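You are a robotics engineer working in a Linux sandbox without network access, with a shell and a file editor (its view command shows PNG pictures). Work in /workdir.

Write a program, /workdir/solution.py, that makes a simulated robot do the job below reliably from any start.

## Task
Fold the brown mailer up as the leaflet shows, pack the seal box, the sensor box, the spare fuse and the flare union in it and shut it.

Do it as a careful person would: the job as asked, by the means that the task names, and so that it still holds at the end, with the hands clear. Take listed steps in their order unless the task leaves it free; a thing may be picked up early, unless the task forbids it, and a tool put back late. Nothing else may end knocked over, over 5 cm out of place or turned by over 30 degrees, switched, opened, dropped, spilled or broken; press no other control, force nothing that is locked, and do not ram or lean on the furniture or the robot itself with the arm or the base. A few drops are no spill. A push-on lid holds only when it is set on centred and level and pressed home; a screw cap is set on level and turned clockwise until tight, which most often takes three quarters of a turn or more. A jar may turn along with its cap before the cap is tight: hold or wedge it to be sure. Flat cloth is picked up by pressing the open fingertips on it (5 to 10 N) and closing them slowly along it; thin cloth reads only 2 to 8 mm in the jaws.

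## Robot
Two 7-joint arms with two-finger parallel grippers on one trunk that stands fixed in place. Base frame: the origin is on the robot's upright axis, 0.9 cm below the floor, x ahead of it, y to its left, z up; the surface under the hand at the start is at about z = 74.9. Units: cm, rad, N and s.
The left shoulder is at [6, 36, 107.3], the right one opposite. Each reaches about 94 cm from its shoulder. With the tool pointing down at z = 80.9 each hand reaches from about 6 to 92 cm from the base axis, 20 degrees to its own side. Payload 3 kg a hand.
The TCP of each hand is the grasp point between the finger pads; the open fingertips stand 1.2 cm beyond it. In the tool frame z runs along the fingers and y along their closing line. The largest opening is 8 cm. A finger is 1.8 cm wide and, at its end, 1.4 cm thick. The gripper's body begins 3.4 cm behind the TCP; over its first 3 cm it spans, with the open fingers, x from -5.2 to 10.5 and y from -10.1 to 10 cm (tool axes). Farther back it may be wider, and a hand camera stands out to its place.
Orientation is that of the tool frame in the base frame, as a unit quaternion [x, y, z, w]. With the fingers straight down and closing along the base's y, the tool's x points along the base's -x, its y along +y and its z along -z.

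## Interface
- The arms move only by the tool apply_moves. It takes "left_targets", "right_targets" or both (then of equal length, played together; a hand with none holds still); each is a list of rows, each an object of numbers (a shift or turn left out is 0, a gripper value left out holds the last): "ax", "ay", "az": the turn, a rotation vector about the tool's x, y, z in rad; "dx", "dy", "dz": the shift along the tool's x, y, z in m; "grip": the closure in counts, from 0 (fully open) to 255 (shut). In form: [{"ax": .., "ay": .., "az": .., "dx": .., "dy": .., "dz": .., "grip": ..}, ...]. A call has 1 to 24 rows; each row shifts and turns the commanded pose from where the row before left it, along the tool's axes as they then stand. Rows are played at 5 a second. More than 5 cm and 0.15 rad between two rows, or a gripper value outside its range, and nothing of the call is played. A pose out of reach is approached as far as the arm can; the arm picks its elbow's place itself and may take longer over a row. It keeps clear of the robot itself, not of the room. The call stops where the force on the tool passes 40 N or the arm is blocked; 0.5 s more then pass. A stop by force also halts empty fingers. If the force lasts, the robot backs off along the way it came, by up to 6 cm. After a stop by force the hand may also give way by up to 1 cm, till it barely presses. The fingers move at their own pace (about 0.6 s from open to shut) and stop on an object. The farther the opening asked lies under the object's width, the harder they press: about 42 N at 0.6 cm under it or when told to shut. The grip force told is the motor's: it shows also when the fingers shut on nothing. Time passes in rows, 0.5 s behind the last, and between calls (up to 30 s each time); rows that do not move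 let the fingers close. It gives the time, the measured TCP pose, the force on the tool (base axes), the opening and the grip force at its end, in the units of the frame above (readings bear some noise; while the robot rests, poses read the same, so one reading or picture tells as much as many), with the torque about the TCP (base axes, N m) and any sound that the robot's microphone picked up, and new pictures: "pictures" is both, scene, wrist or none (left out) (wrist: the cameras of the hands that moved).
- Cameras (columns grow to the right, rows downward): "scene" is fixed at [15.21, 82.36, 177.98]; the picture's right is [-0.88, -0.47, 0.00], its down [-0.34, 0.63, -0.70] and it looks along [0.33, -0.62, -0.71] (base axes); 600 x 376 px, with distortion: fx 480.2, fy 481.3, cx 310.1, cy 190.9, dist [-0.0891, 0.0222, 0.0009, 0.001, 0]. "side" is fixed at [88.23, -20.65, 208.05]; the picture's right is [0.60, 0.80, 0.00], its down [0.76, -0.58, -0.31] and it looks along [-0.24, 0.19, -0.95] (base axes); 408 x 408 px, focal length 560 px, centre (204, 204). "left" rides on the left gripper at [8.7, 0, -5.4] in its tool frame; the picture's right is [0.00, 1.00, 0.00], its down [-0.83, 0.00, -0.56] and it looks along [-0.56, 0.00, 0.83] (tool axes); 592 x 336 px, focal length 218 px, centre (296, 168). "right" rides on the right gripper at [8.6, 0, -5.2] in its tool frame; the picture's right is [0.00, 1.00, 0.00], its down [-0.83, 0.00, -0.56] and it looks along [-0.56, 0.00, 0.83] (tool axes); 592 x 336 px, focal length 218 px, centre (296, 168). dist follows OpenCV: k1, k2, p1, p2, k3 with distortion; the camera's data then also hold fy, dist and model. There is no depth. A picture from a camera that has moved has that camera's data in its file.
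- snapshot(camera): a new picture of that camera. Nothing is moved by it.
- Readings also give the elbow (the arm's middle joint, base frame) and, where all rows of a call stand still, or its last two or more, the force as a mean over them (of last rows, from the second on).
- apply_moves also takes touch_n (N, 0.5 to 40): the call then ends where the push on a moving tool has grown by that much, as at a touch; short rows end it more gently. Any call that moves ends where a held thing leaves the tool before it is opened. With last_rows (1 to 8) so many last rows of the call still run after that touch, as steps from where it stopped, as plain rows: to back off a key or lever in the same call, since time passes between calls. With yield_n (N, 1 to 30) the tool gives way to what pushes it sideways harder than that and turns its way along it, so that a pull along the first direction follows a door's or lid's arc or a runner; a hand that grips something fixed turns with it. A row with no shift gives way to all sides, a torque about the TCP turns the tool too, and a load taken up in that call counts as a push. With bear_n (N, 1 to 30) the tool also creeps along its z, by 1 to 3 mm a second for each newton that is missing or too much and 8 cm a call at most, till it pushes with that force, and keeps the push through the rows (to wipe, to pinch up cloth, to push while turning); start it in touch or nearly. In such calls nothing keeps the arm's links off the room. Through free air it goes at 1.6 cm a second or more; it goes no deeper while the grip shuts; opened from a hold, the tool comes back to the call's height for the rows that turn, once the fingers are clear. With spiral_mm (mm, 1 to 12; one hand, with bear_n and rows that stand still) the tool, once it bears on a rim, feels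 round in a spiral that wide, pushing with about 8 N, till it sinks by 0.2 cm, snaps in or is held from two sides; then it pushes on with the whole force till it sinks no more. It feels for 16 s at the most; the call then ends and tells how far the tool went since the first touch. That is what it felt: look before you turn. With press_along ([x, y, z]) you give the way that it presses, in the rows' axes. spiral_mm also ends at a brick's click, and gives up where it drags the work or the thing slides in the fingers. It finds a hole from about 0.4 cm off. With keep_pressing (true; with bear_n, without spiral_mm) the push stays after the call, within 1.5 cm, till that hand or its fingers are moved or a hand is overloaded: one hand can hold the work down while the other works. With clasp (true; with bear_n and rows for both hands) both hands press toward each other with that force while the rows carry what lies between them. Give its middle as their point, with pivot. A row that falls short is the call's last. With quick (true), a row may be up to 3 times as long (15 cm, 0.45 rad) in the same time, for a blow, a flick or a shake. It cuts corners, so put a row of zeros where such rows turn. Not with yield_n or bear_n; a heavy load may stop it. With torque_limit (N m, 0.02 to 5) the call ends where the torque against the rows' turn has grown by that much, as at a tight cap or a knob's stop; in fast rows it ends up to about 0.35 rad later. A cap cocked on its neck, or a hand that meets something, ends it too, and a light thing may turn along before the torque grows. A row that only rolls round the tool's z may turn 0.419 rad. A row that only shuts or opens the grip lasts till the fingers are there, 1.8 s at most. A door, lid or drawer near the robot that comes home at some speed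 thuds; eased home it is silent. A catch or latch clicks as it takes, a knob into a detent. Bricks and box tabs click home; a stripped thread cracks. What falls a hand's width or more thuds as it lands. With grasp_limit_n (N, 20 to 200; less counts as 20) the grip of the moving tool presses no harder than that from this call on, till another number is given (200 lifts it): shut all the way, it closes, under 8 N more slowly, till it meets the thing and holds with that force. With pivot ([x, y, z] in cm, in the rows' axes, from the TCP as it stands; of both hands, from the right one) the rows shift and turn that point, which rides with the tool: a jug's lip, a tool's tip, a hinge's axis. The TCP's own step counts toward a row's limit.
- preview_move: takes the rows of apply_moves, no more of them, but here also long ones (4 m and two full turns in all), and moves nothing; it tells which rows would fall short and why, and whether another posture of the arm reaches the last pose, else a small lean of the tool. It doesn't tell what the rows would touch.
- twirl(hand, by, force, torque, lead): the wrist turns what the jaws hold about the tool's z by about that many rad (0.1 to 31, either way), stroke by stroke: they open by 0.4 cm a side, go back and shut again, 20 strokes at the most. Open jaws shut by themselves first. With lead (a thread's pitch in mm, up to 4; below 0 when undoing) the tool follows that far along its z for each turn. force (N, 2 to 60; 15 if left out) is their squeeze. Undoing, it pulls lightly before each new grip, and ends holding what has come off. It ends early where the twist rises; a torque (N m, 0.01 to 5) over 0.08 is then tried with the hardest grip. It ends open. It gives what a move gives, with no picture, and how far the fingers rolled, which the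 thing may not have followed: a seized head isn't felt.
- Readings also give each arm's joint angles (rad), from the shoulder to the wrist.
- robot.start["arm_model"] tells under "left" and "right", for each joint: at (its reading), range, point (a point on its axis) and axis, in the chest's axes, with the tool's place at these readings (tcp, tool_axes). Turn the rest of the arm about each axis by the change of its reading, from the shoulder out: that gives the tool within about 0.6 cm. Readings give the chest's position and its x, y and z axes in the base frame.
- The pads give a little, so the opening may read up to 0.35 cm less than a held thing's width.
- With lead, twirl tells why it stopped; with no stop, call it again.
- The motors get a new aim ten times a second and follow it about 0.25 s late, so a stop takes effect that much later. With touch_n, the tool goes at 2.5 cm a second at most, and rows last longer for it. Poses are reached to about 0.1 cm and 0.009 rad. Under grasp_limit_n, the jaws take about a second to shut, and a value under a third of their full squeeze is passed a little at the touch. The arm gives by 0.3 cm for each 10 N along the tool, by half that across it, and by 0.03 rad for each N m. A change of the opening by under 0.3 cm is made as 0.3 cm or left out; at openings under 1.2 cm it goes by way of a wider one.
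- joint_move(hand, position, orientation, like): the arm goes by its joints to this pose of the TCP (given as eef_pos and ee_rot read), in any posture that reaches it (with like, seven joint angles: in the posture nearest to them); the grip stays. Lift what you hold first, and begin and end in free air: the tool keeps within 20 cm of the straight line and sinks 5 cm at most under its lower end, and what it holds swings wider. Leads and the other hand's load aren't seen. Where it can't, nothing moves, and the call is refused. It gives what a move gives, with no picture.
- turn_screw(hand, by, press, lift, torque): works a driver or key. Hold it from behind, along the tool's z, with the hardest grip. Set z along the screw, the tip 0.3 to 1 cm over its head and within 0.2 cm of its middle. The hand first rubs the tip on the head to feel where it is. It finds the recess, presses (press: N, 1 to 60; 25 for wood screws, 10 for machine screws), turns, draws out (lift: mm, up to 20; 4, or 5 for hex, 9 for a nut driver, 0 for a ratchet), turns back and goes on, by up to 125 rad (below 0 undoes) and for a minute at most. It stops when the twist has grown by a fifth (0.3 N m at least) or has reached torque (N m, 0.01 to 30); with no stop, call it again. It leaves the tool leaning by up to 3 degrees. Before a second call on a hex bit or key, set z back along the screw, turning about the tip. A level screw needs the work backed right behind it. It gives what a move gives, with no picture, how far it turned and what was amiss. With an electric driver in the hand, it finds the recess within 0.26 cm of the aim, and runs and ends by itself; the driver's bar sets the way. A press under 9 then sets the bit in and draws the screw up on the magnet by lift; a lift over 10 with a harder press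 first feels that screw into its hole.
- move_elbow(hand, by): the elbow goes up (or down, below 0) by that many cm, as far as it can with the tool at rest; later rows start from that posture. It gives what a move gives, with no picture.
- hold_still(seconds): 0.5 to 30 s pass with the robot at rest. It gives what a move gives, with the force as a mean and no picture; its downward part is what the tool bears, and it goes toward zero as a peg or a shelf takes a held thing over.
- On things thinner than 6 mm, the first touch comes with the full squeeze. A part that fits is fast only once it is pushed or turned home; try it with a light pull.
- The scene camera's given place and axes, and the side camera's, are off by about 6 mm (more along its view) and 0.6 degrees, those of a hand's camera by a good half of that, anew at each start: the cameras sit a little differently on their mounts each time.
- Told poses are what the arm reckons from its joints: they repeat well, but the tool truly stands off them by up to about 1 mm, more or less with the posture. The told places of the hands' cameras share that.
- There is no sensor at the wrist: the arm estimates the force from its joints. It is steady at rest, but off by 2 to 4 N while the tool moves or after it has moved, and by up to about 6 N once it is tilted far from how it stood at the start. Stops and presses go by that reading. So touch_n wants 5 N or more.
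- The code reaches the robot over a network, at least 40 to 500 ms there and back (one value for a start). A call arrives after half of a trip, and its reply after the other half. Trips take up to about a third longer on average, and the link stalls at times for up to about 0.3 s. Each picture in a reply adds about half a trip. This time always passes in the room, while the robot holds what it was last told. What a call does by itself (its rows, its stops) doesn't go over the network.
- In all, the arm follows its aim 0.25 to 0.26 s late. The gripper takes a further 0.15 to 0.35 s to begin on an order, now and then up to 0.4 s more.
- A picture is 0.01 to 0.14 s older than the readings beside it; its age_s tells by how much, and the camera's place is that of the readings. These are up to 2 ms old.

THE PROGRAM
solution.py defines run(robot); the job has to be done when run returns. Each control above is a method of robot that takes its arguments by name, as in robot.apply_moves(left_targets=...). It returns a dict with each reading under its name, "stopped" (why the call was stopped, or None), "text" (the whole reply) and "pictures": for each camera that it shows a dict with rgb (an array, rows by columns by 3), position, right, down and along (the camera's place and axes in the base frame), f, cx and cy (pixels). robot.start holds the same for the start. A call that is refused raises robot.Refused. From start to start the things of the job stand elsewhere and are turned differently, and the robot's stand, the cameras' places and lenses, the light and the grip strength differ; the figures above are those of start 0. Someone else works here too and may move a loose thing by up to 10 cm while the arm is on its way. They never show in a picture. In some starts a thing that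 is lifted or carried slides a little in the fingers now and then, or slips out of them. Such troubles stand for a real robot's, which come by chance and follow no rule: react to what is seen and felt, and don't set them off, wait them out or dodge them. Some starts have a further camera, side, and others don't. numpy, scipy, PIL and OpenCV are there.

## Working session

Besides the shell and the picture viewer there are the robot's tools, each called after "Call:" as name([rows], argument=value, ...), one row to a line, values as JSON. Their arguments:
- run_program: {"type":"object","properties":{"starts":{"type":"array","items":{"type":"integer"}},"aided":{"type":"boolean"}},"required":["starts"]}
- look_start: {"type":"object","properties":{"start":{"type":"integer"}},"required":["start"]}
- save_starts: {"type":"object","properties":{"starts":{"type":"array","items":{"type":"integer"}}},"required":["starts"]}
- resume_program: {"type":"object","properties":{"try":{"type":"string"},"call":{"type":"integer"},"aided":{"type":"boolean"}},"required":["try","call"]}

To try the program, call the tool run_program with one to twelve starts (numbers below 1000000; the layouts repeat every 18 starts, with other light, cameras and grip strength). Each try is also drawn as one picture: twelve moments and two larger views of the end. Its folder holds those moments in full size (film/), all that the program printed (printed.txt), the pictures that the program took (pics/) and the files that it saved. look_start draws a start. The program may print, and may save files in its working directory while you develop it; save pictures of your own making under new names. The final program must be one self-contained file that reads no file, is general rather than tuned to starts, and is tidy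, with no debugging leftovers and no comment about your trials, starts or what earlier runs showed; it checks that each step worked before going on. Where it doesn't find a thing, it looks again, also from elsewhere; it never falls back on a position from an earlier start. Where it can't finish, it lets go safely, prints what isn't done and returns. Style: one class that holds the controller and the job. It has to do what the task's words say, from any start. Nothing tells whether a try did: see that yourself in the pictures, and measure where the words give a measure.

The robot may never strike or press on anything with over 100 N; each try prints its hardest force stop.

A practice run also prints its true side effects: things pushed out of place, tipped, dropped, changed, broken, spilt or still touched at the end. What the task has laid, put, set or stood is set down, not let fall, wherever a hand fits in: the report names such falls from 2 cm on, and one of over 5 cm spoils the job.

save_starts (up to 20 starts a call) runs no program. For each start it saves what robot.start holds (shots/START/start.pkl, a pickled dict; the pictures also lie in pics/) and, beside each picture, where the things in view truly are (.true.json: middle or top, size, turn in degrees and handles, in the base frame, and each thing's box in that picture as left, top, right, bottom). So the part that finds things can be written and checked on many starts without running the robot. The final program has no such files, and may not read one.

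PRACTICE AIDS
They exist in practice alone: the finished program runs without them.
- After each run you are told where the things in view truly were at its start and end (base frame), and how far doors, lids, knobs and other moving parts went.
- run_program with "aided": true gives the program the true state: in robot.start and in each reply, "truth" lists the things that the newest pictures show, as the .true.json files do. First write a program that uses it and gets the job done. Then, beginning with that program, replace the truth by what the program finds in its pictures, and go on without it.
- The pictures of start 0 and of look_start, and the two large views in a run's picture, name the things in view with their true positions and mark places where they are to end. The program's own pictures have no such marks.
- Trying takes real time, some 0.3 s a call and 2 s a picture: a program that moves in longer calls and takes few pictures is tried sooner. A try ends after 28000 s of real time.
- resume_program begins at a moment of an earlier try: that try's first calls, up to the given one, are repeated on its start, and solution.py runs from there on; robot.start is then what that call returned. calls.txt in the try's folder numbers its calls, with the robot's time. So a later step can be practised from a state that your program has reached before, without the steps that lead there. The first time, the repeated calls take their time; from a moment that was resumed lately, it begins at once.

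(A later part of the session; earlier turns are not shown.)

```bash
cd /workdir && cat src/h_fold.py src/j_job.py
```

```text
    # ---------------------------------------------------------------- placing the flat blank

    def drag_spots(self, goal, goal_yaw):
        """For each hand, the spot of the blank and the tool axes that suit a drag to this pose."""
        ends = [(self.from_mailer(BLANK_MIDDLE), self.state['yaw']), (goal, goal_yaw)]

        def heading(pair):
            return np.degrees(np.arctan2(pair[1][1] - pair[0][1], pair[1][0] - pair[0][0]))

        def cost(pair):
            total = (max(abs(wrap(heading(pair) + yaw + 90)) for _, yaw in ends) / 8
                     + np.linalg.norm(np.mean(pair, axis=0) - BLANK_MIDDLE) / 3
                     - np.linalg.norm(pair[1] - pair[0]) / 8)
            for (middle, yaw), (hand, spot) in itertools.product(ends, zip(HANDS, pair)):
                place = middle + rz(yaw) @ (spot - BLANK_MIDDLE)
                reach = np.linalg.norm((place - self.arms[hand]['points'][1])[:2])
                total += 5 * max(0, 4 - self.on_table(place)[1], reach - 76)
            return total

        best = min((pair for pair in itertools.permutations(DRAG_SPOTS, 2)
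                    if np.linalg.norm(pair[1] - pair[0]) > 23), key=cost)
        return {'left': (best[0], down(heading(best) + 180)), 'right': (best[1], down(heading(best)))}

    def is_at_edge(self):
        place, yaw = self.edge_pose()
        along, inward, _ = self.on_table(self.from_mailer(TCP)) - self.on_table(place)
        return abs(wrap(yaw - self.state['yaw'])) < 4 and abs(inward) < 0.8 and abs(along) < 3

    def drag_toward_edge(self):
        """Slide the blank under two lightly pressed hands; big turns are made well on the table."""
        start, yaw = self.from_mailer(BLANK_MIDDLE), self.state['yaw']
        place, goal_yaw = self.edge_pose()
        turn = wrap(goal_yaw - yaw)
        turning = abs(turn) > 25
        goal = self.edge_place(TURNING_PLACE) if turning else place + rz(goal_yaw) @ BLANK_MIDDLE
        turn = np.clip(turn, -60, 60)
        spots = self.drag_spots(goal, yaw + turn)

        def tips(shares, height):
            plans = {hand: [] for hand in HANDS}
            for share, (hand, (spot, axes)) in itertools.product(shares, spots.items()):
                middle = start + DRAG_GAIN * (goal - start) * min(1, share * (3 if turning else 1))
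                turned = rz(yaw + DRAG_GAIN * turn * share)
                plans[hand].append((middle + turned @ (spot - BLANK_MIDDLE + (0, 0, height + TIP[2])),
                                    turned @ axes, 0.5))
            return plans

        slide = tips(np.linspace(0, 1, 10), CARD - DRAG_DEPTH)
        for hand in HANDS:
            self.prepare(hand, slide[hand])
        self.move(tips([0], 6))
        self.confirm()
        self.move(tips([0], 0.7), step=2)
        self.move(tips([0], CARD - DRAG_DEPTH), step=0.2)
        self.move(slide, step=0.6)
        self.state.update(zip('xy', goal - rz(yaw + turn) @ BLANK_MIDDLE), yaw=yaw + turn)
        self.move(tips([1], 6))

    # ---------------------------------------------------------------- holding the mailer

    def press_ways(self, point, axes, gap, depth, approach):
        """Waypoints by which open fingertips come to press on a point of the mailer."""
        touch = vec(*point) + (0, 0, 0.9 * abs(axes[2, 0]))
        return [self.way(touch + offset, axes, gap=gap) for offset in (*approach, (0, 0, 0.5), (0, 0, -depth))]

    def press(self, hand, ways):
        self.prepare(hand, ways)
        self.go(hand, *ways[:-2])
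        self.confirm()
        self.exits[hand] = ways[-2::-1]
        self.go(hand, ways[-2], step=2.5)
        self.go(hand, ways[-1], step=0.3)
        if self.pose(hand)[0][2] - ways[-1][0][2] < 0.15:
            raise RuntimeError('the holding hand does not feel the mailer')

    def pinch_ways(self, hand, offset):
        """Waypoints from the hand's side to a pinch on the front wall, offset toward that side."""
        return [self.way(point, ry(15) @ down(0), TCP, 3.5, SIDE[hand]) for point in
                ((20, -9, 14), (offset, -9, 11), (offset, -5.8, 9), (offset, -WALL_Y, 4.9))]

    def hold_front(self, hand, offset, place, yaw):
        """Pinch the front wall, slide the mailer to this pose if need be and keep it down there."""
        if hand in self.exits:
            return
        ways, before = self.pinch_ways(hand, offset), dict(self.state)
        far = np.linalg.norm(place - self.from_mailer(TCP)) > 1.5 or abs(wrap(yaw - before['yaw'])) > 4
        if far:
            self.state.update(x=place[0], y=place[1], yaw=yaw)
        there, after, self.state = self.pinch_ways(hand, offset), self.state, before
        self.prepare(hand, ways + there[::-1])
        self.go(hand, *ways[:2])
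        self.confirm()
        self.go(hand, *ways[2:], step=2)
        self.grip(hand, 0, grasp_limit_n=200)
        position, axes, _ = there[-1]
        if far:
            self.go(hand, self.lifted(hand, 0.3), (position + vec(0, 0, 0.3), axes, None), step=2, turn=0.08)
        self.go(hand, (position - vec(0, 0, 0.3), axes, None), step=0.3)
        self.state, self.exits[hand] = after, [(None, None, 3.5)] + there[-2::-1]
        self.inspect()
        if np.linalg.norm((self.in_mailer(position) - (offset * SIDE[hand], -WALL_Y, 4.9)) * (0.5, 1, 0)) > 0.7:
            raise RuntimeError('the front wall slipped in the fingers')

    def release(self, *hands):
        for hand in hands:
            if hand in self.exits:
                ways = self.exits.pop(hand)
                self.go(hand, ways[0], step=1)
                self.go(hand, *ways[1:], step=3)

    # ---------------------------------------------------------------- front and back wall

    def front_push(self, y, z):
        """The pushing hand stands steep near the trunk and leans back as it nears the holding hand."""
        return self.way((-3.2, y, z), rx(np.interp(y, (-10.5, -5), (15, 30))) @ down(-90), TIP_FAR, 0.5)

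    def front_arc(self, hinge_y, angles, radii):
        """Fingertips swinging up about a crease, starting from the front."""
        cos, sin = cos_sin(vec(*angles))
        return [self.front_push(y, z) for y, z in zip(hinge_y - radii * cos, CARD / 2 + radii * sin)]

    def reach_under(self, onward):
        """Bring the left fingertips under the front wall where it overhangs the table."""
        ways = [self.front_push(y, z) for y, z in ((-13, 8), (-12.3, 3), (-12.3, -2), (-11, -2), (-10.9, -0.9))]
        self.prepare('left', ways + onward)
        self.go('left', *ways[:3], step=3)
        self.go('left', *ways[3:], step=0.6)

    def crease_back(self):
        """Hold the lid down and swing the rest up, which leaves the lid clear of the table."""
        angles = np.arange(0, 70, 4)
        swing = self.front_arc(WALL_Y, angles, np.interp(angles, (0, 25, 70), (16.45, 15.95, 15.5)))
        self.press('right', self.press_ways((6.5, 14.7, CARD), ry(15) @ down(0), 8, 0.6,
                                            [(4, 2, 17), (0, 0, 5)]))
        self.reach_under(swing)
        self.go('left', *swing, step=1.5)
        self.wait(5)
        self.go('left', *swing[:5:-1], *self.front_arc(WALL_Y, (22, 50), vec(20, 21)), step=2)
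        self.state.update(back=25, base=25)
        self.release('right')

    def raise_front(self):
        """Fold the front wall far over and hold it there, so that it springs back to upright."""
        angles = np.arange(3, 148, 9)
        swing = self.front_arc(-WALL_Y, angles, np.interp(angles, (0, 60), (4.9, 4.6)))
        self.press('right', [self.way((14, 3, 24), down(10))]
                   + self.press_ways((2, 3.3, CARD), down(90), 8, 0.95, [(0, 0, 16), (0, 0, 8)]))
        self.reach_under(swing)
        self.go('left', *swing, step=1)
        self.go('left', *self.front_arc(-WALL_Y, (152, 157, 162), 4.6), step=0.12)
        self.wait(CREASE_TIME)
        self.go('left', *self.front_arc(-WALL_Y, range(135, 59, -15), 4.5),
                *self.front_arc(-WALL_Y, (70, 80), vec(12, 19)))
        self.state.update({'base': 0, 'front': 92, 'left front ear': -35, 'right front ear': -35})
        self.withdraw('left')
        self.release('right')

    def raise_back(self):
        """Sweep the lid over by its edge, then press the back wall far over too."""
        def arc(angles, radius, lean=-15):
            return [self.way((2, WALL_Y + radius * cos, CARD / 2 + radius * sin), rx(lean) @ down(-90),
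                             TIP_NEAR, 8) for cos, sin in map(cos_sin, angles)]

        start = self.state['back'] + 0.7 * self.state['lid']
        come = arc([start + 18], 28) + arc([start - 6], 24.5)
        sweep = arc([start - 5], 20.6) + arc(np.linspace(start, 143, 24), 20.2)
        slide = arc([143], 16, -25) + arc([141], 8, -25) + arc([139], 5.2, -25)
        leave = (arc([138], 5.2, -25) + arc([138, *np.linspace(130, 75, 8)], 20.3, -25)
                 + arc([75], 26, -25))
        self.press('left', self.press_ways((-18.5, 0, CARD), ry(-18) @ down(180), 6.5, 0.9,
                                           [(-3, 0, 14), (0, 0, 7)]))
        self.prepare('right', come + sweep + slide + leave)
        self.go('right', *come)
        self.go('right', sweep[0], step=1)
        self.go('right', *sweep[1:], step=2)
        self.go('right', *slide, step=1)
        self.go('right', *arc((147, 153, 158), 5.2, -25), step=0.12)
        self.wait(CREASE_TIME)
        self.go('right', *leave, step=2)
        self.state.update({'back': 90, 'lid': 5, 'left back ear': -26, 'right back ear': -26})
        self.release('left')

    # ---------------------------------------------------------------- ears and side walls

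    def hold_for(self, hand):
        """The other hand holds the mailer on the bench while this one works on its side."""
        self.release(hand)
        self.withdraw(hand)
        self.hold_front(OTHER[hand], 6.6, self.bench(), -90)

    def fold_back_ear(self, hand):
        """Stroke the ear round with the outside of a finger, the hand turning under the wing."""
        def finger(angle, away=TCP):
            heading = np.interp(angle, (-40, 0, 20, 45, 90), (20, 0, -40, -75, -100))
            stand_off = CARD / 2 + np.abs(cos_sin(angle + heading)) @ (0.75, 0.9)
            point = vec(9.48, 5.72, 3.4) + rz(-angle) @ (4.3, stand_off, 0) + away
            return self.way(point, rz(heading) @ ry(33) @ down(0), (0, 4.7, 1.2), 8, SIDE[hand])

        self.hold_for(hand)
        start = np.clip(self.state[f'{hand} back ear'] - 12, -55, -38)
        come = [finger(start, (9, 0, 8)), finger(start, (4, 0, 0)), finger(start)]
        stroke = [finger(angle) for angle in (*range(-30, 151, 10), 156)]
        leave = [finger(angle) for angle in range(140, 69, -14)] + [finger(70, (1, -1, 5)), finger(70, (8, -3, 7))]
        self.prepare(hand, come + stroke + leave)
        self.go(hand, come[0])
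        self.go(hand, *come[1:], step=2.5)
        self.go(hand, *stroke, step=1, turn=0.1)
        self.wait(CREASE_TIME)
        self.go(hand, *leave)
        self.state[f'{hand} back ear'] = 90

    def fold_front_ear(self, hand):
        def finger(angle, radius=4.0, height=2.6):
            stand_off = CARD / 2 + np.abs(cos_sin(angle)) @ (0.9, 0.7)
            point = vec(9.48, -5.77, height) + rz(angle) @ (radius, -stand_off, 0)
            return self.way(point, rx(10) @ down(-90), (0, 4.7, 1.2), 8, SIDE[hand])

        self.hold_for(hand)
        start = np.clip(self.state[f'{hand} front ear'] - 20, -75, -55)
        come = [finger(start, 4.5, 9), finger(start)]
        stroke = [finger(angle) for angle in range(-42, 139, 10)]
        leave = [finger(angle) for angle in range(126, 69, -14)] + [finger(70, height=9)]
        self.prepare(hand, come + stroke + leave)
        self.go(hand, *come, step=3)
        self.go(hand, *stroke, step=1)
        self.wait(CREASE_TIME)
        self.go(hand, *leave)
        self.state[f'{hand} front ear'] = 90

    def right_back_wall(self, hand):
        """Push the lid forward from behind until the back wall stays upright."""
        ways = [self.way(point, down(-90), TIP_NEAR, 8, SIDE[hand]) for point in
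                ((18, 0, 26), (8, 15, 26), (8, 15, 19.5), (8, 3, 19.5), (8, 10, 19.5), (8, 10, 26))]
        self.prepare(hand, ways)
        self.go(hand, *ways[:3])
        self.go(hand, ways[3], step=1.5)
        self.go(hand, *ways[4:], step=1.5)

    def expect_side(self, hand, wall, top, liner):
        self.state.update({f'{hand} wall': wall, f'{hand} top': top, f'{hand} liner': liner})

    def roll_side(self, hand):
        """Lift a side flap, stand it against the ears and roll its liner over into the box."""
        self.hold_for(hand)
        if not self.locked:
            self.right_back_wall(hand)
        side, holder, gap = SIDE[hand], OTHER[hand], 4.6
        held, held_axes = self.aim[holder]
        pivot = self.from_mailer((-22.2 * side, 0, 0))

        def tilted(angle):
            tilt = rot(rz(self.state['yaw']) @ (0, -np.radians(angle) * side, 0))
            return pivot + tilt @ (held + vec(0, 0, min(angle, 0.3)) - pivot), tilt @ held_axes, None

        def under(angle, radius):
            (cos, sin), late = cos_sin(angle), np.clip(angle / 35 - 1, 0, 1)
            return self.way((10.65 + radius * cos, -1, radius * sin + 0.35 * late - 0.2),
                            rx(10 * late) @ ry(25 - 25 * late) @ down(-90 * late),
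                            (0, gap / 2 + 0.7, 1.2), gap, side)

        come = [under(20, 20), under(8, 14.5), under(11, 11.2)]
        stand = [under(angle, np.interp(angle, (25, 90), (11, 10.6))) for angle in range(30, 96, 5)]
        roll = [self.way((x, -1, z), rx(10) @ down(-90), (0, gap / 2, 1.2), gap, side) for x, z in
                ((9.2, 10.5), (7.6, 9.8), (6.4, 8.6), (5.7, 7.4), (5.5, 6.3), (5.5, 2.4))]
        self.prepare(hand, come + stand + roll)
        self.go(hand, come[0])
        self.move({hand: [come[1]], holder: [tilted(6)]}, step=1.5)
        self.go(hand, come[2], step=1)
        self.move({hand: [under(15, 11.1), under(20, 11), under(25, 11)],
                   holder: [tilted(4), tilted(2), tilted(0)]}, step=0.5)
        self.go(hand, *stand, step=1.5)
        self.expect_side(hand, 60, 50, 70)
        self.go(hand, *roll, step=0.5)

    def gather_side(self, hand):
        """Stand up a side that has sprung half open, the outer finger low, and push its liner down."""
        self.hold_for(hand)
        ways = [self.way((x, -1, z), ry(roll) @ rx(10) @ down(-90), (0, -2.3, 1.2), 4.6, SIDE[hand])
                for x, z, roll in ((23, 9, 40), (19, 3.6, 40), (10.15, 4.3, 40), (10.1, 4.3, 20), (10.1, 4.3, 0),
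                                   (10.1, 2.4, 0))]
        self.prepare(hand, ways)
        self.go(hand, ways[0])
        self.go(hand, *ways[1:], step=0.5, turn=0.06)

    def lock_side(self, hand):
        """Squeeze liner and wall together, then press on their top until the tabs click home.

        For the press the jaws are loose, and the inner one leads the tabs outward to their slots.
        """
        def jaws(x, height, gap=None):
            return self.way((x, -1, height), rx(10) @ down(-90), TIP, gap, SIDE[hand])

        if self.state[f'{hand} wall'] > 30 and self.state[f'{hand} top'] > 20:
            self.gather_side(hand)
        else:
            self.roll_side(hand)
        self.go(hand, jaws(8.4, 2.4, 3.4), STAY, jaws(9.3, 2.4, 2.8), STAY, step=0.3, grasp_limit_n=200)
        for outward in (10.9, 11.2, 11.5):
            for _ in range(7):
                self.go(hand, jaws(9.45, 2.4), *[(None, None, 0)] * 6, touch_n=38)
                if self.gap(hand) < 1.1:
                    break
                self.grip(hand, self.gap(hand) + 0.7)
            if self.gap(hand) < 0.5:
                self.expect_side(hand, 10, 0, 0)
                raise RuntimeError('the side flap is not between the fingers')
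            self.grip(hand, 1.25, rows=3)
            self.go(hand, jaws(outward, 2.6), STAY, jaws(outward, 2.0), step=0.15, touch_n=38)
            self.go(hand, jaws(9.55, 1.8), jaws(9.55, 1.15), *[STAY] * 6, step=0.15, touch_n=38)
            self.go(hand, jaws(9.5, 2.4), step=0.5)
            if self.clicks >= 2:
                self.clicks = 0
                self.locked.add(hand)
                self.expect_side(hand, 90, 90, 90)
                self.state.update({'front': 90, 'back': 90, f'{hand} front ear': 90, f'{hand} back ear': 90})
                break
        self.grip(hand, 4)
        self.go(hand, jaws(9.5, 10), jaws(20, 14))

    # ---------------------------------------------------------------- the lid

    def lid_lean(self):
        """How far the lid is past upright, toward shut."""
        return self.state['back'] + self.state['lid'] - 90

    def push_lid_back(self, hand, lean):
        """Swing the lid back to this lean with the side of the fingers on the tuck's edge."""
        edge = vec(3 * SIDE[hand], 0, LID_LENGTH) + rx(self.state['tuck']) @ (0, 0, 5.2)

        def finger(angle, away=TCP):
            return self.way(LID_HINGE + rx(angle) @ edge + away, rx(10) @ down(-90), (-0.9, 0, -1), 0.5)

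        start = self.lid_lean()
        come = [finger(start, (0, -3, 6)), finger(start, (0, -3, 0))]
        stroke = [finger(angle) for angle in np.linspace(start, lean, 9)]
        self.prepare(hand, come + stroke)
        self.go(hand, *come)
        self.go(hand, *stroke, *[STAY] * 15, *stroke[:3:-1], finger((start + lean) / 2, (0, -3, 6)), step=2)
        self.state['lid'] = (start + lean) / 2

    def open_lid(self):
        """Bend the lid back, so that it stays clear of a hand in the box."""
        self.hold_for('left')
        self.push_lid_back('left', -40)

    def fold_wing(self, hand):
        """Stroke a wing forward from behind and squeeze it flat on the lid."""
        side, gap = SIDE[hand], 4.5
        self.release(hand)
        self.withdraw(hand)
        self.hold_front(OTHER[hand], 1.3, self.bench(), -90)
        lean = rx(self.lid_lean())

        def finger(x, y, z=4.65):
            return self.way(LID_HINGE + lean @ (x, y, z), lean @ ry(65) @ down(0), (-0.9, gap / 2, 1.2), gap, side)

        come = [finger(20, 2.9, 12), finger(16, 2.9), finger(13.1, 2.9)]
        stroke = [finger(x, y) for x, y in ((13.1, 1.3), (12.5, -0.7), (11.1, -2.3), (8.8, -3.0), (6, -2.6))]
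        leave = [finger(8.8, -3.0), finger(14, -3.0), finger(20, -3.0, 12)]
        self.prepare(hand, come + stroke + leave)
        self.go(hand, *come, step=3)
        self.go(hand, *stroke, step=0.5)
        self.grip(hand, 0, rows=8, grasp_limit_n=200)
        self.grip(hand, gap)
        self.go(hand, *leave, step=2)
        self.state[f'{hand} wing'] = 95

    def brace(self):
        """The left hand holds the box down by the top of its left wall."""
        if 'left' not in self.exits:
            self.press('left', self.press_ways((-10.25, 0, 5.5), ry(-37) @ down(180), 7, 1.0,
                                               [(-8, 0, 10), (0, 0, 2)]))
            self.inspect('lid')

    def fold_tuck(self):
        """Pinch the tuck and turn it forward while the lid gives way backward."""
        def jaws(lean, turn, gap=None, off=0):
            point = LID_HINGE + rx(lean) @ (2, 0, LID_LENGTH) + rx(turn) @ (0, 0, 3 + off)
            return self.way(point, rx(turn) @ down(0), TCP, gap)

        self.brace()
        start = vec(self.lid_lean(), max(self.lid_lean() + self.state['tuck'], 0))
        come = [self.way((20, 4, 27), down(0), gap=7), jaws(*start, 7, 6), jaws(*start, 7)]
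        turn = [jaws(*pose) for pose in np.linspace(start, (-32, 64), 13)]
        relax = [jaws(*pose) for pose in np.linspace((-32, 64), (-20, 34), 6)]
        self.prepare('right', come + turn + relax)
        self.go('right', *come, step=3)
        self.grip('right', 0)
        self.go('right', *turn, turn=0.07)
        self.wait(8)
        self.go('right', *relax, turn=0.07)
        self.grip('right', 5)
        self.go('right', jaws(-20, 34, off=6), self.way((12, 4, 27), down(0)))
        self.state.update(lid=-20, tuck=53)

    def shut_lid(self):
        """Straddle lid and tuck: one finger leads the lid over, bends the tuck in behind the
        front wall, and the other presses the lid home."""
        gap = 6.3

        def on_tuck(lean, bend, tilt):
            point = LID_HINGE + rx(lean) @ (0, 0, LID_LENGTH) + rx(lean + bend) @ (0, CARD / 2, 3.4)
            return self.way(point, rx(-tilt) @ down(0), (0, gap / 2, 1.2), gap)

        def on_lid(lean, tilt=0):
            return self.way(LID_HINGE + rx(lean) @ (0, CARD / 2, 7.3), rx(-tilt) @ down(0), (0, -gap / 2, 1.2), gap)

        self.brace()
        if self.lid_lean() > 25:
            self.push_lid_back('right', -20)
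            self.inspect('lid', 'tuck')
        start = self.lid_lean() - 20
        come = [self.way((12, 6, 27), down(0), gap=gap), self.way((0, 9, 24), down(0), (0, gap / 2, 1.2)),
                on_tuck(start, 55, 0)]
        lead = [on_tuck(lean, np.interp(lean, (-25, 15), (58, 72)), np.interp(lean, (10, 45), (0, 9)))
                for lean in np.linspace(start + 5, 45, 15)]
        bend = [on_tuck(*pose) for pose in np.linspace((45, 72, 9), (47, 116, 16), 6)]
        enter = [on_tuck(lean, min(116, 178 - lean), 63 - lean) for lean in (52, 57, 62, 66, 69)]
        home = [on_lid(69, -3)] + [on_lid(lean) for lean in (74, 79, 84, 88, 91, 94)]
        self.prepare('right', come + lead + bend + enter + home)
        self.go('right', *come, step=3)
        for ways in (lead, bend, enter, home):
            self.go('right', *ways, step=0.6)
        self.wait(5)
        self.go('right', on_lid(85), self.way((0, -3, 16), down(0)))
        self.state.update({'lid': 90, 'tuck': 90, 'left wing': 90, 'right wing': 90})
        self.release('left')

    def is_shut(self):
        """Seen low from the side, a lid that has not stayed down stands out against the table."""
        if self.lid_lean() < 65:
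            return False
        self.go('right', self.way((14, -2, 17), ry(22) @ down(0), TCP, 8))
        self.locate(self.look('right'), ('lid',))
        self.withdraw('right')
        return self.lid_lean() > 84

    # ---------------------------------------------------------------- the job

    def back_off(self):
        """Let go of everything and draw the hands out along their fingers."""
        for hand in sorted(HANDS, key=lambda hand: hand in self.exits):
            position, axes = self.aim[hand]
            out = position - 5 * axes[:, 2]
            ways = self.exits.pop(hand, None) or [
                (None, None, min(self.gap(hand) + 1.5, 8)), (out, None, None),
                (vec(*out[:2], self.state['z'] + 26), None, None)]
            for way in ways if position[2] < self.state['z'] + 26 else []:
                try:
                    self.go(hand, way, step=2)
                except (RuntimeError, self.robot.Refused) as error:
                    print(f'While backing off the {hand} hand: {error}')

    def until(self, goal, is_done, action, creases=(), least=0, most=3):
        """Look and act in turn, so many times at least and at most, until the goal is seen met."""
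        for tries in range(most + 1):
            try:
                if self.calibrated:
                    self.note_parts(self.inspect(*creases))
                if tries >= least and is_done():
                    return
                if tries < most:
                    action()
            except (RuntimeError, self.robot.Refused) as error:
                print(f'While trying to {goal}: {error}')
                self.back_off()
        raise RuntimeError(f'could not {goal}')

    def bend(self, crease, angle, action, *others):
        creases = [name for name in PANELS if name in (crease, *others) and not self.is_locked(name)]
        self.until(f'fold the {crease} crease', lambda: self.state[crease] > angle, action, creases, least=1)

    def fold_box(self):
        self.until('find the mailer', lambda: self.calibrated, self.survey)
        self.until('clear the table', lambda: not self.parts_in_the_way(), self.clear_a_part, most=10)
        self.until('bring the blank to the edge', self.is_at_edge, self.drag_toward_edge, most=9)
        self.bend('back', 14, self.crease_back, 'base')
        self.bend('front', 82, self.raise_front, 'base')
        self.bend('back', 80, self.raise_back, 'base', 'lid')
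        for hand in ('right', 'left'):
            self.bend(f'{hand} back ear', 55, lambda: self.fold_back_ear(hand), 'back')
            self.bend(f'{hand} front ear', 55, lambda: self.fold_front_ear(hand))
            self.until(f'lock the {hand} side', lambda: hand in self.locked, lambda: self.lock_side(hand),
                       (f'{hand} wall',))

    def pack_box(self):
        self.until('open the lid wide', lambda: self.lid_lean() < -8, self.open_lid, ('lid',))
        self.release(*HANDS)
        for name in PACKING:
            self.until(f'pack the {name}', lambda: name in self.packed, lambda: self.pack(name), most=6)

    def shut_box(self):
        for hand in HANDS:
            self.bend(f'{hand} wing', 80, lambda: self.fold_wing(hand), 'lid')
        self.release(*HANDS)
        self.bend('tuck', 38, self.fold_tuck, 'lid')
        self.until('shut the lid', self.is_shut, self.shut_lid, ('lid', 'tuck'))

    def run(self):
        stages = {'folding the mailer': self.fold_box, 'packing it': self.pack_box, 'shutting it': self.shut_box}
        for number, stage in enumerate(stages.values()):
            try:
                stage()
            except RuntimeError as error:
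                self.back_off()
                print(f'Stopped: {error}. Not done: {", ".join(list(stages)[number:])}.')
                return
        print('The mailer is folded, packed and shut.')


def run(robot):
    MailerJob(robot).run()
```

```bash
cd /workdir && cat src/d_vision.py src/e_scene.py src/f_survey.py
```

```text
    # ---------------------------------------------------------------- pictures

    def hand_solids(self, hand):
        """Convex pieces, a little oversize, that cover a hand and its forearm."""
        position, axes = self.pose(hand)
        inner = self.gap(hand) / 2 - 0.6
        finger = np.vstack([cuboid((-1.5, 1.5), (inner, inner + 2.7), (1.9,)),
                            cuboid((-1.7, 1.7), (inner, inner + 4.2), (-2.4, -4))])
        pieces = [finger, finger * (1, -1, 1), cuboid((-5.5, 3), (-11, 11), (-3, -12)),
                  cuboid((2, 11.3), (-2.4, 2.4), (-4.2, -11)), cuboid((-7, 7), (-7, 7), (-11, -30))]
        return [position + piece @ axes.T for piece in pieces]

    @staticmethod
    def cut_at_lens(view, solid):
        """The piece of a convex solid that lies in front of the camera."""
        depth = (solid - view['origin']) @ view['axes'][:, 2] - 2
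        cuts = [solid[a] + (solid[b] - solid[a]) * depth[a] / (depth[a] - depth[b])
                for a in np.flatnonzero(depth > 0) for b in np.flatnonzero(depth <= 0)]
        return np.array([*solid[depth > 0], *cuts])

    def make_view(self, hand, picture):
        """A hand camera's picture as log chroma, with a mask of what the hands leave visible."""
        light = np.log(cv2.GaussianBlur(np.asarray(picture['rgb'], np.float32), (0, 0), 0.7) + 6)
        red, green, blue = cv2.split(light)
        view = dict(hand=hand, origin=vec(*picture['position']), focal=picture['f'],
                    axes=np.array([picture[key] for key in ('right', 'down', 'along')]).T,
                    centre=vec(picture['cx'], picture['cy']) - 0.5, light=light.mean(axis=2))
        hidden = self.hand_solids(hand)[:2] + self.hand_solids(OTHER[hand])
        hidden = [self.cut_at_lens(view, solid) for solid in hidden]
        view['clear'] = ~self.paint(view, [self.project(view, solid) for solid in hidden if len(solid)])
        chroma = np.dstack([red - blue, green - (red + blue) / 2])
        if hand not in self.tints:
            self.tints[hand] = self.learn_tints(
                chroma[view['clear'] & (view['light'] > np.percentile(view['light'], 85) - 0.45)])
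        table, card = self.tints[hand]
        chroma -= table
        chroma[..., 1] -= np.maximum(chroma[..., 0], 0) * card[1] / card[0]
        view['chroma'] = chroma
        view['card'] = chroma[..., 0] - CARD_CHROMA
        view['votes'] = np.sign(view['card']) * view['clear']
        return view

    @staticmethod
    def learn_tints(chroma):
        """The chroma of the table, and of the card against it, among a view's bright pixels."""
        greys = np.round(chroma[chroma[:, 0] < 0.25] / 0.03)
        tints, counts = np.unique(greys, axis=0, return_counts=True)
        table = np.median(chroma[np.linalg.norm(chroma - 0.03 * tints[counts.argmax()], axis=1) < 0.05], axis=0)
        browns = (chroma - table)[abs(chroma[:, 0] - table[0] - 0.52) < 0.17]
        return table, np.median(np.vstack([browns, (0.5, 0.04)]), axis=0)

    def camera(self, view, state=None):
        """The camera's place and axes, corrected by the calibration of its mount."""
        mount = vec(*((state or self.state)[view['hand'], i] for i in range(6)))
        return view['origin'] + view['axes'] @ mount[:3], view['axes'] @ rot(np.radians(mount[3:]))

    def project(self, view, points, state=None):
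        origin, axes = self.camera(view, state)
        local = (points - origin) @ axes
        return view['centre'] + view['focal'] * local[..., :2] / np.maximum(local[..., 2:], 1.0)

    def unproject(self, view, pixels, height):
        """Where the rays of these pixels pass the given height over the table."""
        origin, axes = self.camera(view)
        rays = np.c_[(pixels - view['centre']) / view['focal'], np.ones(len(pixels))] @ axes.T
        return origin + rays * (self.state['z'] + height - origin[2]) / np.minimum(rays[:, 2:], -1e-3)

    @staticmethod
    def paint(view, solids):
        mask = np.zeros(view['light'].shape, np.uint8)
        for pixels in solids:
            cv2.fillConvexPoly(mask, cv2.convexHull(np.round(pixels * 4).astype(np.int32)), 1, shift=2)
        return mask.view(bool)

    @staticmethod
    def sample(image, pixels):
        return cv2.remap(image.astype(np.float32), pixels.astype(np.float32), None, cv2.INTER_LINEAR)

    # ---------------------------------------------------------------- tracking the mailer

    @staticmethod
    def corners(state):
        """The corners of all panels in the base frame."""
        placed = {}
        for name, (parent, point, axis, _) in PANELS.items():
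            if parent is None:
                axes, origin = np.eye(3), vec(0, 0, CARD / 2)
                point, axis = vec(0, WALL_Y, 0), vec(-1, 0, 0)
            else:
                axes, origin = placed[parent]
            folded = axes @ rot(axis * np.radians(state[name]))
            placed[name] = folded, origin + (axes - folded) @ point
        local = np.vstack([PANELS[name][3] @ axes.T + origin for name, (axes, origin) in placed.items()])
        return state['scale'] * local @ rz(state['yaw']).T + (state['x'], state['y'], state['z'])

    def silhouette(self, view, pixels):
        return self.paint(view, np.split(pixels, PANEL_ENDS[1:-1]))

    def choose(self, views, options):
        """Of these (change of state, cost), adopt the one whose silhouette covers the card best."""
        def merit(option):
            corners = self.corners({**self.state, **option[0]})
            return sum(view['votes'][self.silhouette(view, self.project(view, corners))].sum()
                       for view in views) - option[1]
        self.state.update(max(options, key=merit)[0])

    def match_outline(self, view, reach):
        """Pair points on the model's silhouette with the nearest card edge within reach pixels.

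        Gives the points as weights on the corners, their outward normals, the edge pixels and
        the number of points that were tried.
        """
        corners = self.corners(self.state)
        pixels = self.project(view, corners)
        weights, normals = [], []
        for first, last in zip(PANEL_ENDS, PANEL_ENDS[1:]):
            hull = first + cv2.convexHull(pixels[first:last].astype(np.float32), returnPoints=False)[:, 0]
            for a, b in zip(hull, np.roll(hull, -1)):
                run = pixels[b] - pixels[a]
                count = min(int(np.linalg.norm(run) / 4), 40)
                along = np.zeros((count, len(corners)))
                along[:, b] = (np.arange(count) + 0.5) / max(count, 1)
                along[:, a] = 1 - along[:, b]
                weights.append(along)
                normals += [vec(run[1], -run[0]) / max(np.linalg.norm(run), 1)] * count
        weights, normals = np.vstack(weights), np.array(normals)
        points = self.project(view, weights @ corners)
        steps = np.arange(-reach - 1, reach + 2)
        lines = points[:, None] + steps[:, None] * normals[:, None]
        beyond = self.sample(self.silhouette(view, pixels), (points + 2.5 * normals)[:, None])[:, 0]
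        clear = self.sample(view['clear'], lines) > 0.99
        tried = (beyond < 0.2) & clear[:, reach - 1:reach + 4].all(axis=1)
        card = self.sample(view['card'], lines)
        falls = (card[:, :-1] > 0) & (card[:, 1:] <= 0) & clear[:, :-1] & clear[:, 1:]
        offsets = np.where(falls, steps[:-1] - card[:, :-1] / np.minimum(np.diff(card), -1e-6), np.inf)
        offset = offsets[np.arange(len(points)), abs(offsets).argmin(axis=1)]
        found = tried & (abs(offset) <= reach)
        edges = points[found] + offset[found, None] * normals[found]
        return weights[found], normals[found], edges, tried.sum()

    def refine(self, views, spread):
        """Fit the state entries named in spread (name: prior deviation) to the card's outline.

        Gives the share of the model's outline that then lies on an edge.
        """
        names, sigma = list(spread), vec(*spread.values())
        prior, change = vec(*(self.state[name] for name in names)), np.zeros(len(names))

        def misses(trial):
            state = {**self.state, **dict(zip(names, prior + sigma * trial))}
            corners = self.corners(state)
            return np.concatenate([
                ((self.project(view, weights @ corners, state) - edges) * normals).sum(axis=1)
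                + state[view['hand'], 'blur'] for view, (weights, normals, edges, _) in zip(views, matches)])

        for reach in (18, 14, 10, 7, 5, 4, 3, 3):
            matches = [self.match_outline(view, reach) for view in views]
            miss = misses(change)
            slopes = np.array([misses(change + step) - miss for step in 0.01 * np.eye(len(names))]) / 0.01
            trust = 0.5 / (1 + (miss / (0.25 * reach)) ** 2)
            change -= np.linalg.solve(slopes * trust @ slopes.T + np.eye(len(names)),
                                      slopes * trust @ miss + change)
            self.state.update(zip(names, prior + sigma * change))
        return (abs(misses(change)) < 1.5).sum() / max(sum(match[3] for match in matches), 1)

    # ---------------------------------------------------------------- table and parts

    def map_table(self, views):
        """Find the table top and its front edge; gives the middle of the card on it, or None."""
        grid = np.stack(np.meshgrid(np.arange(15, 110, 0.5), np.arange(-90, 90, 0.5), self.state['z'],
                                    indexing='ij'), axis=-1)[:, :, 0]
        seen = bare = card = 0
        for view in views:
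            pixels = self.project(view, grid)
            plain = np.linalg.norm(cv2.blur(view['chroma'], (3, 3)), axis=2) < 0.065
            bright = view['light'] > np.percentile(view['light'], 75) - 0.45
            seen += self.sample(view['clear'], pixels)
            bare += self.sample(view['clear'] & plain & bright, pixels)
            card += self.sample(view['votes'] > 0, pixels)
        bare = self.large_patches(bare > 0.45 * seen, 0.2)
        front = grid[bare.argmax(axis=0), np.arange(grid.shape[1])][bare.any(axis=0)]
        if len(front) < 120:
            return None
        lines = [np.polyfit(pair[:, 1], pair[:, 0], 1) for pair in np.stack([front[:-80], front[80:]], 1)]
        near = max((abs(np.polyval(line, front[:, 1]) - front[:, 0]) < 0.8 for line in lines), key=np.sum)
        slope, ahead = np.polyfit(front[near, 1], front[near, 0], 1)
        self.table_yaw = -90 - np.degrees(np.arctan(slope))
        self.table_origin = vec(ahead - 0.25, 0, 0)
        self.table_outline = cv2.convexHull(grid[bare][:, :2].astype(np.float32))
        card = self.large_patches((card > 0.6 * seen) & (abs(self.on_table(grid)[..., 1] - 21) < 27), 0.7)
        return grid[card].mean(axis=0) if card.sum() > 2000 else None

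    @staticmethod
    def large_patches(mask, share):
        mask = cv2.morphologyEx(mask.astype(np.uint8), cv2.MORPH_OPEN, np.ones((5, 5), np.uint8))
        _, labels, stats, _ = cv2.connectedComponentsWithStats(mask)
        areas = stats[:, cv2.CC_STAT_AREA] * (np.arange(len(stats)) > 0)
        return (areas > share * areas.max())[labels]

    def on_table(self, point):
        """A point as (along the front edge to the right, in from it, over the top)."""
        return (point - self.table_origin - vec(0, 0, self.state['z'])) @ rz(self.table_yaw)

    def from_table(self, along, inward, height=0.0):
        return self.table_origin + rz(self.table_yaw) @ vec(along, inward, self.state['z'] + height)

    def table_margin(self, point):
        return cv2.pointPolygonTest(self.table_outline, (point[0], point[1]), True)

    def fit_part(self, name, view, hull):
        """The cuboid lying on the table whose silhouette fits this outline, and its misfit."""
        size = PARTS[name]['size']
        rays = np.array(cos_sin(np.arange(0, 360, 15)))
        extent = (hull @ rays).max(axis=0) + 0.3
        flat = self.unproject(view, hull, size[2] / 2)
        (x, y), _, yaw = cv2.minAreaRect(flat[:, :2].astype(np.float32))
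        pixel = np.linalg.norm(flat.mean(axis=0) - view['origin']) / view['focal']
        block = cuboid((-0.5, 0.5), (-0.5, 0.5), (0, 1))
        block[::2, 0] *= PARTS[name]['foot']

        def misses(guess):
            solid = block * (*guess[3:], size[2]) @ rz(guess[2]).T + (*guess[:2], self.state['z'])
            return np.r_[((self.project(view, solid) @ rays).max(axis=0) - extent) * pixel,
                         0.5 * (guess[3:] - size[:2])]

        fit = min((least_squares(misses, [x, y, yaw + turn, *size[:2]], method='lm', max_nfev=80)
                   for turn in (0, 90)), key=lambda result: result.cost)
        return dict(at=vec(*fit.x[:2], self.state['z']), yaw=fit.x[2], length=fit.x[3], width=fit.x[4],
                    doubt=np.sqrt(fit.cost) + 0.5 * abs(fit.x[3:] - size[:2]).sum() + 4 * pixel)

    @staticmethod
    def filled(mask):
        mask = cv2.dilate(mask, None, iterations=2)
        for contour in cv2.findContours(mask, cv2.RETR_EXTERNAL, cv2.CHAIN_APPROX_SIMPLE)[0]:
            if cv2.arcLength(contour, True) < 500:
                cv2.fillConvexPoly(mask, cv2.convexHull(contour), 255)
        return mask

    def spot_part(self, name, views):
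        """The most plausible whole sighting of a part in these views, or None."""
        sightings = []
        for view in views:
            mask = cv2.inRange(view['chroma'], *PARTS[name]['tint'])
            if name == 'spare fuse':  # the boxes' white labels have its tint too
                for box in ('seal box', 'sensor box'):
                    mask &= ~self.filled(cv2.inRange(view['chroma'], *PARTS[box]['tint']))
                mask = cv2.morphologyEx(mask, cv2.MORPH_OPEN, np.ones((5, 5), np.uint8))
            ground = (np.linalg.norm(view['chroma'], axis=2) < 0.065) | (view['card'] > 0)
            for contour in cv2.findContours(mask, cv2.RETR_LIST, cv2.CHAIN_APPROX_SIMPLE)[0]:
                hull = cv2.convexHull(contour)[:, 0].astype(np.float32)
                if cv2.contourArea(contour, oriented=True) > -25:
                    continue
                flat = self.unproject(view, hull, 1.0)
                if (not 5 < cv2.contourArea(flat[:, :2].astype(np.float32)) < 70
                        or self.table_margin(flat.mean(axis=0)) < 0
                        or self.on_table(flat.mean(axis=0))[1] > 50):
                    continue
                rim = np.linspace(hull, np.roll(hull, 1, axis=0), 4, endpoint=False)
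                outward = rim - hull.mean(axis=0)
                ring = rim + 6 * outward / np.linalg.norm(outward, axis=2, keepdims=True)
                lies_free = self.sample(ground, ring).mean() > 0.45 or self.is_in_box(flat.mean(axis=0))
                if lies_free and self.sample(view['clear'], ring).min() > 0.5:
                    sightings.append(self.fit_part(name, view, hull))
        return min((s for s in sightings if s['doubt'] < 3.5), key=lambda s: s['doubt'], default=None)

    # ---------------------------------------------------------------- looking

    def look(self, *hands):
        return [self.make_view(hand, self.robot.snapshot(camera=hand)['pictures'][hand])
                for hand in hands]

    def look_from(self, x, y, height, tilt=25):
        """Both hands' views from mirrored places over the table."""
        self.move({hand: [(vec(x, -y * SIDE[hand], self.state['z'] + height), ry(tilt) @ down(180), 0.5)]
                   for hand in HANDS})
        return self.look(*HANDS)

    def search_pose(self, views):
        """Try a coarse and then a fine grid of poses around the mailer's last known one."""
        for shift, turn, count in ((3, 15, 4), (1.2, 5, 2)):
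            steps, state = range(-count, count + 1), self.state
            self.choose(views, [
                (dict(x=state['x'] + i * shift, y=state['y'] + j * shift, yaw=state['yaw'] + k * turn), 0)
                for i, j, k in itertools.product(steps, repeat=3)])

    def locate(self, views, creases=()):
        """Update the mailer's pose and these creases; gives the share of its outline that fits."""
        heights = np.maximum.reduceat(self.corners(self.state)[:, 2], PANEL_ENDS[:-1]) - self.state['z']
        spread = {name: 2.0 for name, height in zip(PANELS, heights) if height > 1 and not self.is_locked(name)}
        spread.update(dict.fromkeys(creases, 8.0), x=2.0, y=2.0, yaw=5.0)
        expected, results = self.state, []
        for moved in (False, True):
            self.state = dict(expected)
            if moved:
                self.search_pose(views)
            for name in creases:
                self.choose(views, [({name: angle}, 3 * abs(angle - expected[name])) for angle in
                                    [self.state[name], *range(0 if name == 'base' else -50, 131, 6)]])
                self.refine(views, spread)
            results.append((self.refine(views, spread), self.state))
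            if results[-1][0] > 0.75:
                break
        fit, self.state = max(results, key=lambda result: result[0])
        return fit

    def is_locked(self, name):
        side, _, panel = name.partition(' ')
        return side in self.locked and panel != 'wing' or name in ('front', 'back') and bool(self.locked)

    def inspect(self, *creases):
        """Find the mailer and these creases from the free hands' lookouts, else from further back."""
        hands = [hand for hand in HANDS if hand not in self.exits]
        self.withdraw(*hands)
        expected, views = dict(self.state), self.look(*hands)
        if self.locate(views, creases) < 0.6:
            self.move({hand: [(self.aim[hand][0] + vec(-8, 4 * SIDE[hand], 5), None, None)] for hand in hands})
            self.state, views = expected, views + self.look(*hands)
            if self.locate(views, creases) < 0.4:
                self.state = expected
                raise RuntimeError('the mailer does not look as it should')
        return views

    def confirm(self):
        """Just before touching the mailer, see that it has not been moved meanwhile."""
        expected, base = dict(self.state), self.corners(self.state)[:8]
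        fit = self.refine(self.look(*HANDS), dict(x=1.0, y=1.0, yaw=3.0))
        shift, self.state = abs(self.corners(self.state)[:8] - base).max(), expected
        if fit < 0.3 or shift > 0.8:
            raise RuntimeError('the mailer is not where it was')

    def feel_table(self):
        """Press both hands lightly on the flat blank; gives the table's height."""
        spots = self.drag_spots(self.from_mailer(BLANK_MIDDLE), self.state['yaw'])

        def tips(height):
            return {hand: [self.way(spot + (0, 0, height), axes, gap=0.5)] for hand, (spot, axes) in spots.items()}

        self.move(tips(4))
        self.confirm()
        self.move(tips(1), step=1)
        for depth in (0.3, 0.6, 0.9):
            self.move(tips(-depth), step=0.2)
            if all(self.pose(hand)[0][2] - self.aim[hand][0][2] > 0.15 for hand in HANDS):
                break
        else:
            raise RuntimeError('the table was not felt where it was seen')
        height = np.mean([self.pose(hand)[0][2] for hand in HANDS]) - TIP[2] - CARD
        self.move(tips(6))
        return height

    def survey(self):
        """Find the table and the flat blank, and calibrate the hand cameras on the blank."""
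        self.state.update(dict.fromkeys(MOUNT_SPREAD, 0.0), scale=1.0)
        views = self.look_from(48, 22, 37.5) + self.look_from(66, 30, 34.5)
        middle = self.map_table(views)
        if middle is None:
            views += self.look_from(56, 16, 42, tilt=32)
            middle = self.map_table(views)
        if middle is None:
            raise RuntimeError('no flat mailer is in view')
        self.choose(views, [(dict(zip('xy', middle - rz(yaw) @ BLANK_MIDDLE), yaw=yaw), 0)
                            for yaw in range(-180, 180, 6)])
        pose = dict(x=3.0, y=3.0, yaw=8.0)
        self.refine(views, dict(pose, z=1.0))
        middle = np.minimum(self.from_mailer(BLANK_MIDDLE), (68, np.inf, np.inf))
        self.move({hand: [(middle + vec(-3, -17 * side, 22), down(-110 * side), 8)]
                   for hand, side in SIDE.items()})
        views += self.look(*HANDS)
        if self.refine(views, {**pose, **MOUNT_SPREAD, 'z': 1.0}) < 0.8:
            raise RuntimeError('the views of the mailer disagree')
        self.state['z'] = self.feel_table()
        self.refine(views, {**pose, **MOUNT_SPREAD, 'z': 0.03, 'scale': 0.003})
        self.map_table(views[:4])
        self.note_parts(views)
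        self.calibrated = True

    def note_parts(self, views):
        for name in PARTS:
            sighting = name not in self.packed and self.spot_part(name, views)
            if sighting:
                self.parts[name] = sighting

    def search_part(self, name):
        """Look for a part from one place after another."""
        self.parts.pop(name, None)
        self.withdraw(*HANDS)
        for x, y in ((58, 24), (70, 15), (66, 42), (46, 44), (44, 18)):
            self.note_parts(self.look_from(x, y, 32))
            if name in self.parts:
                return
        raise RuntimeError(f'the {name} was not found')
```

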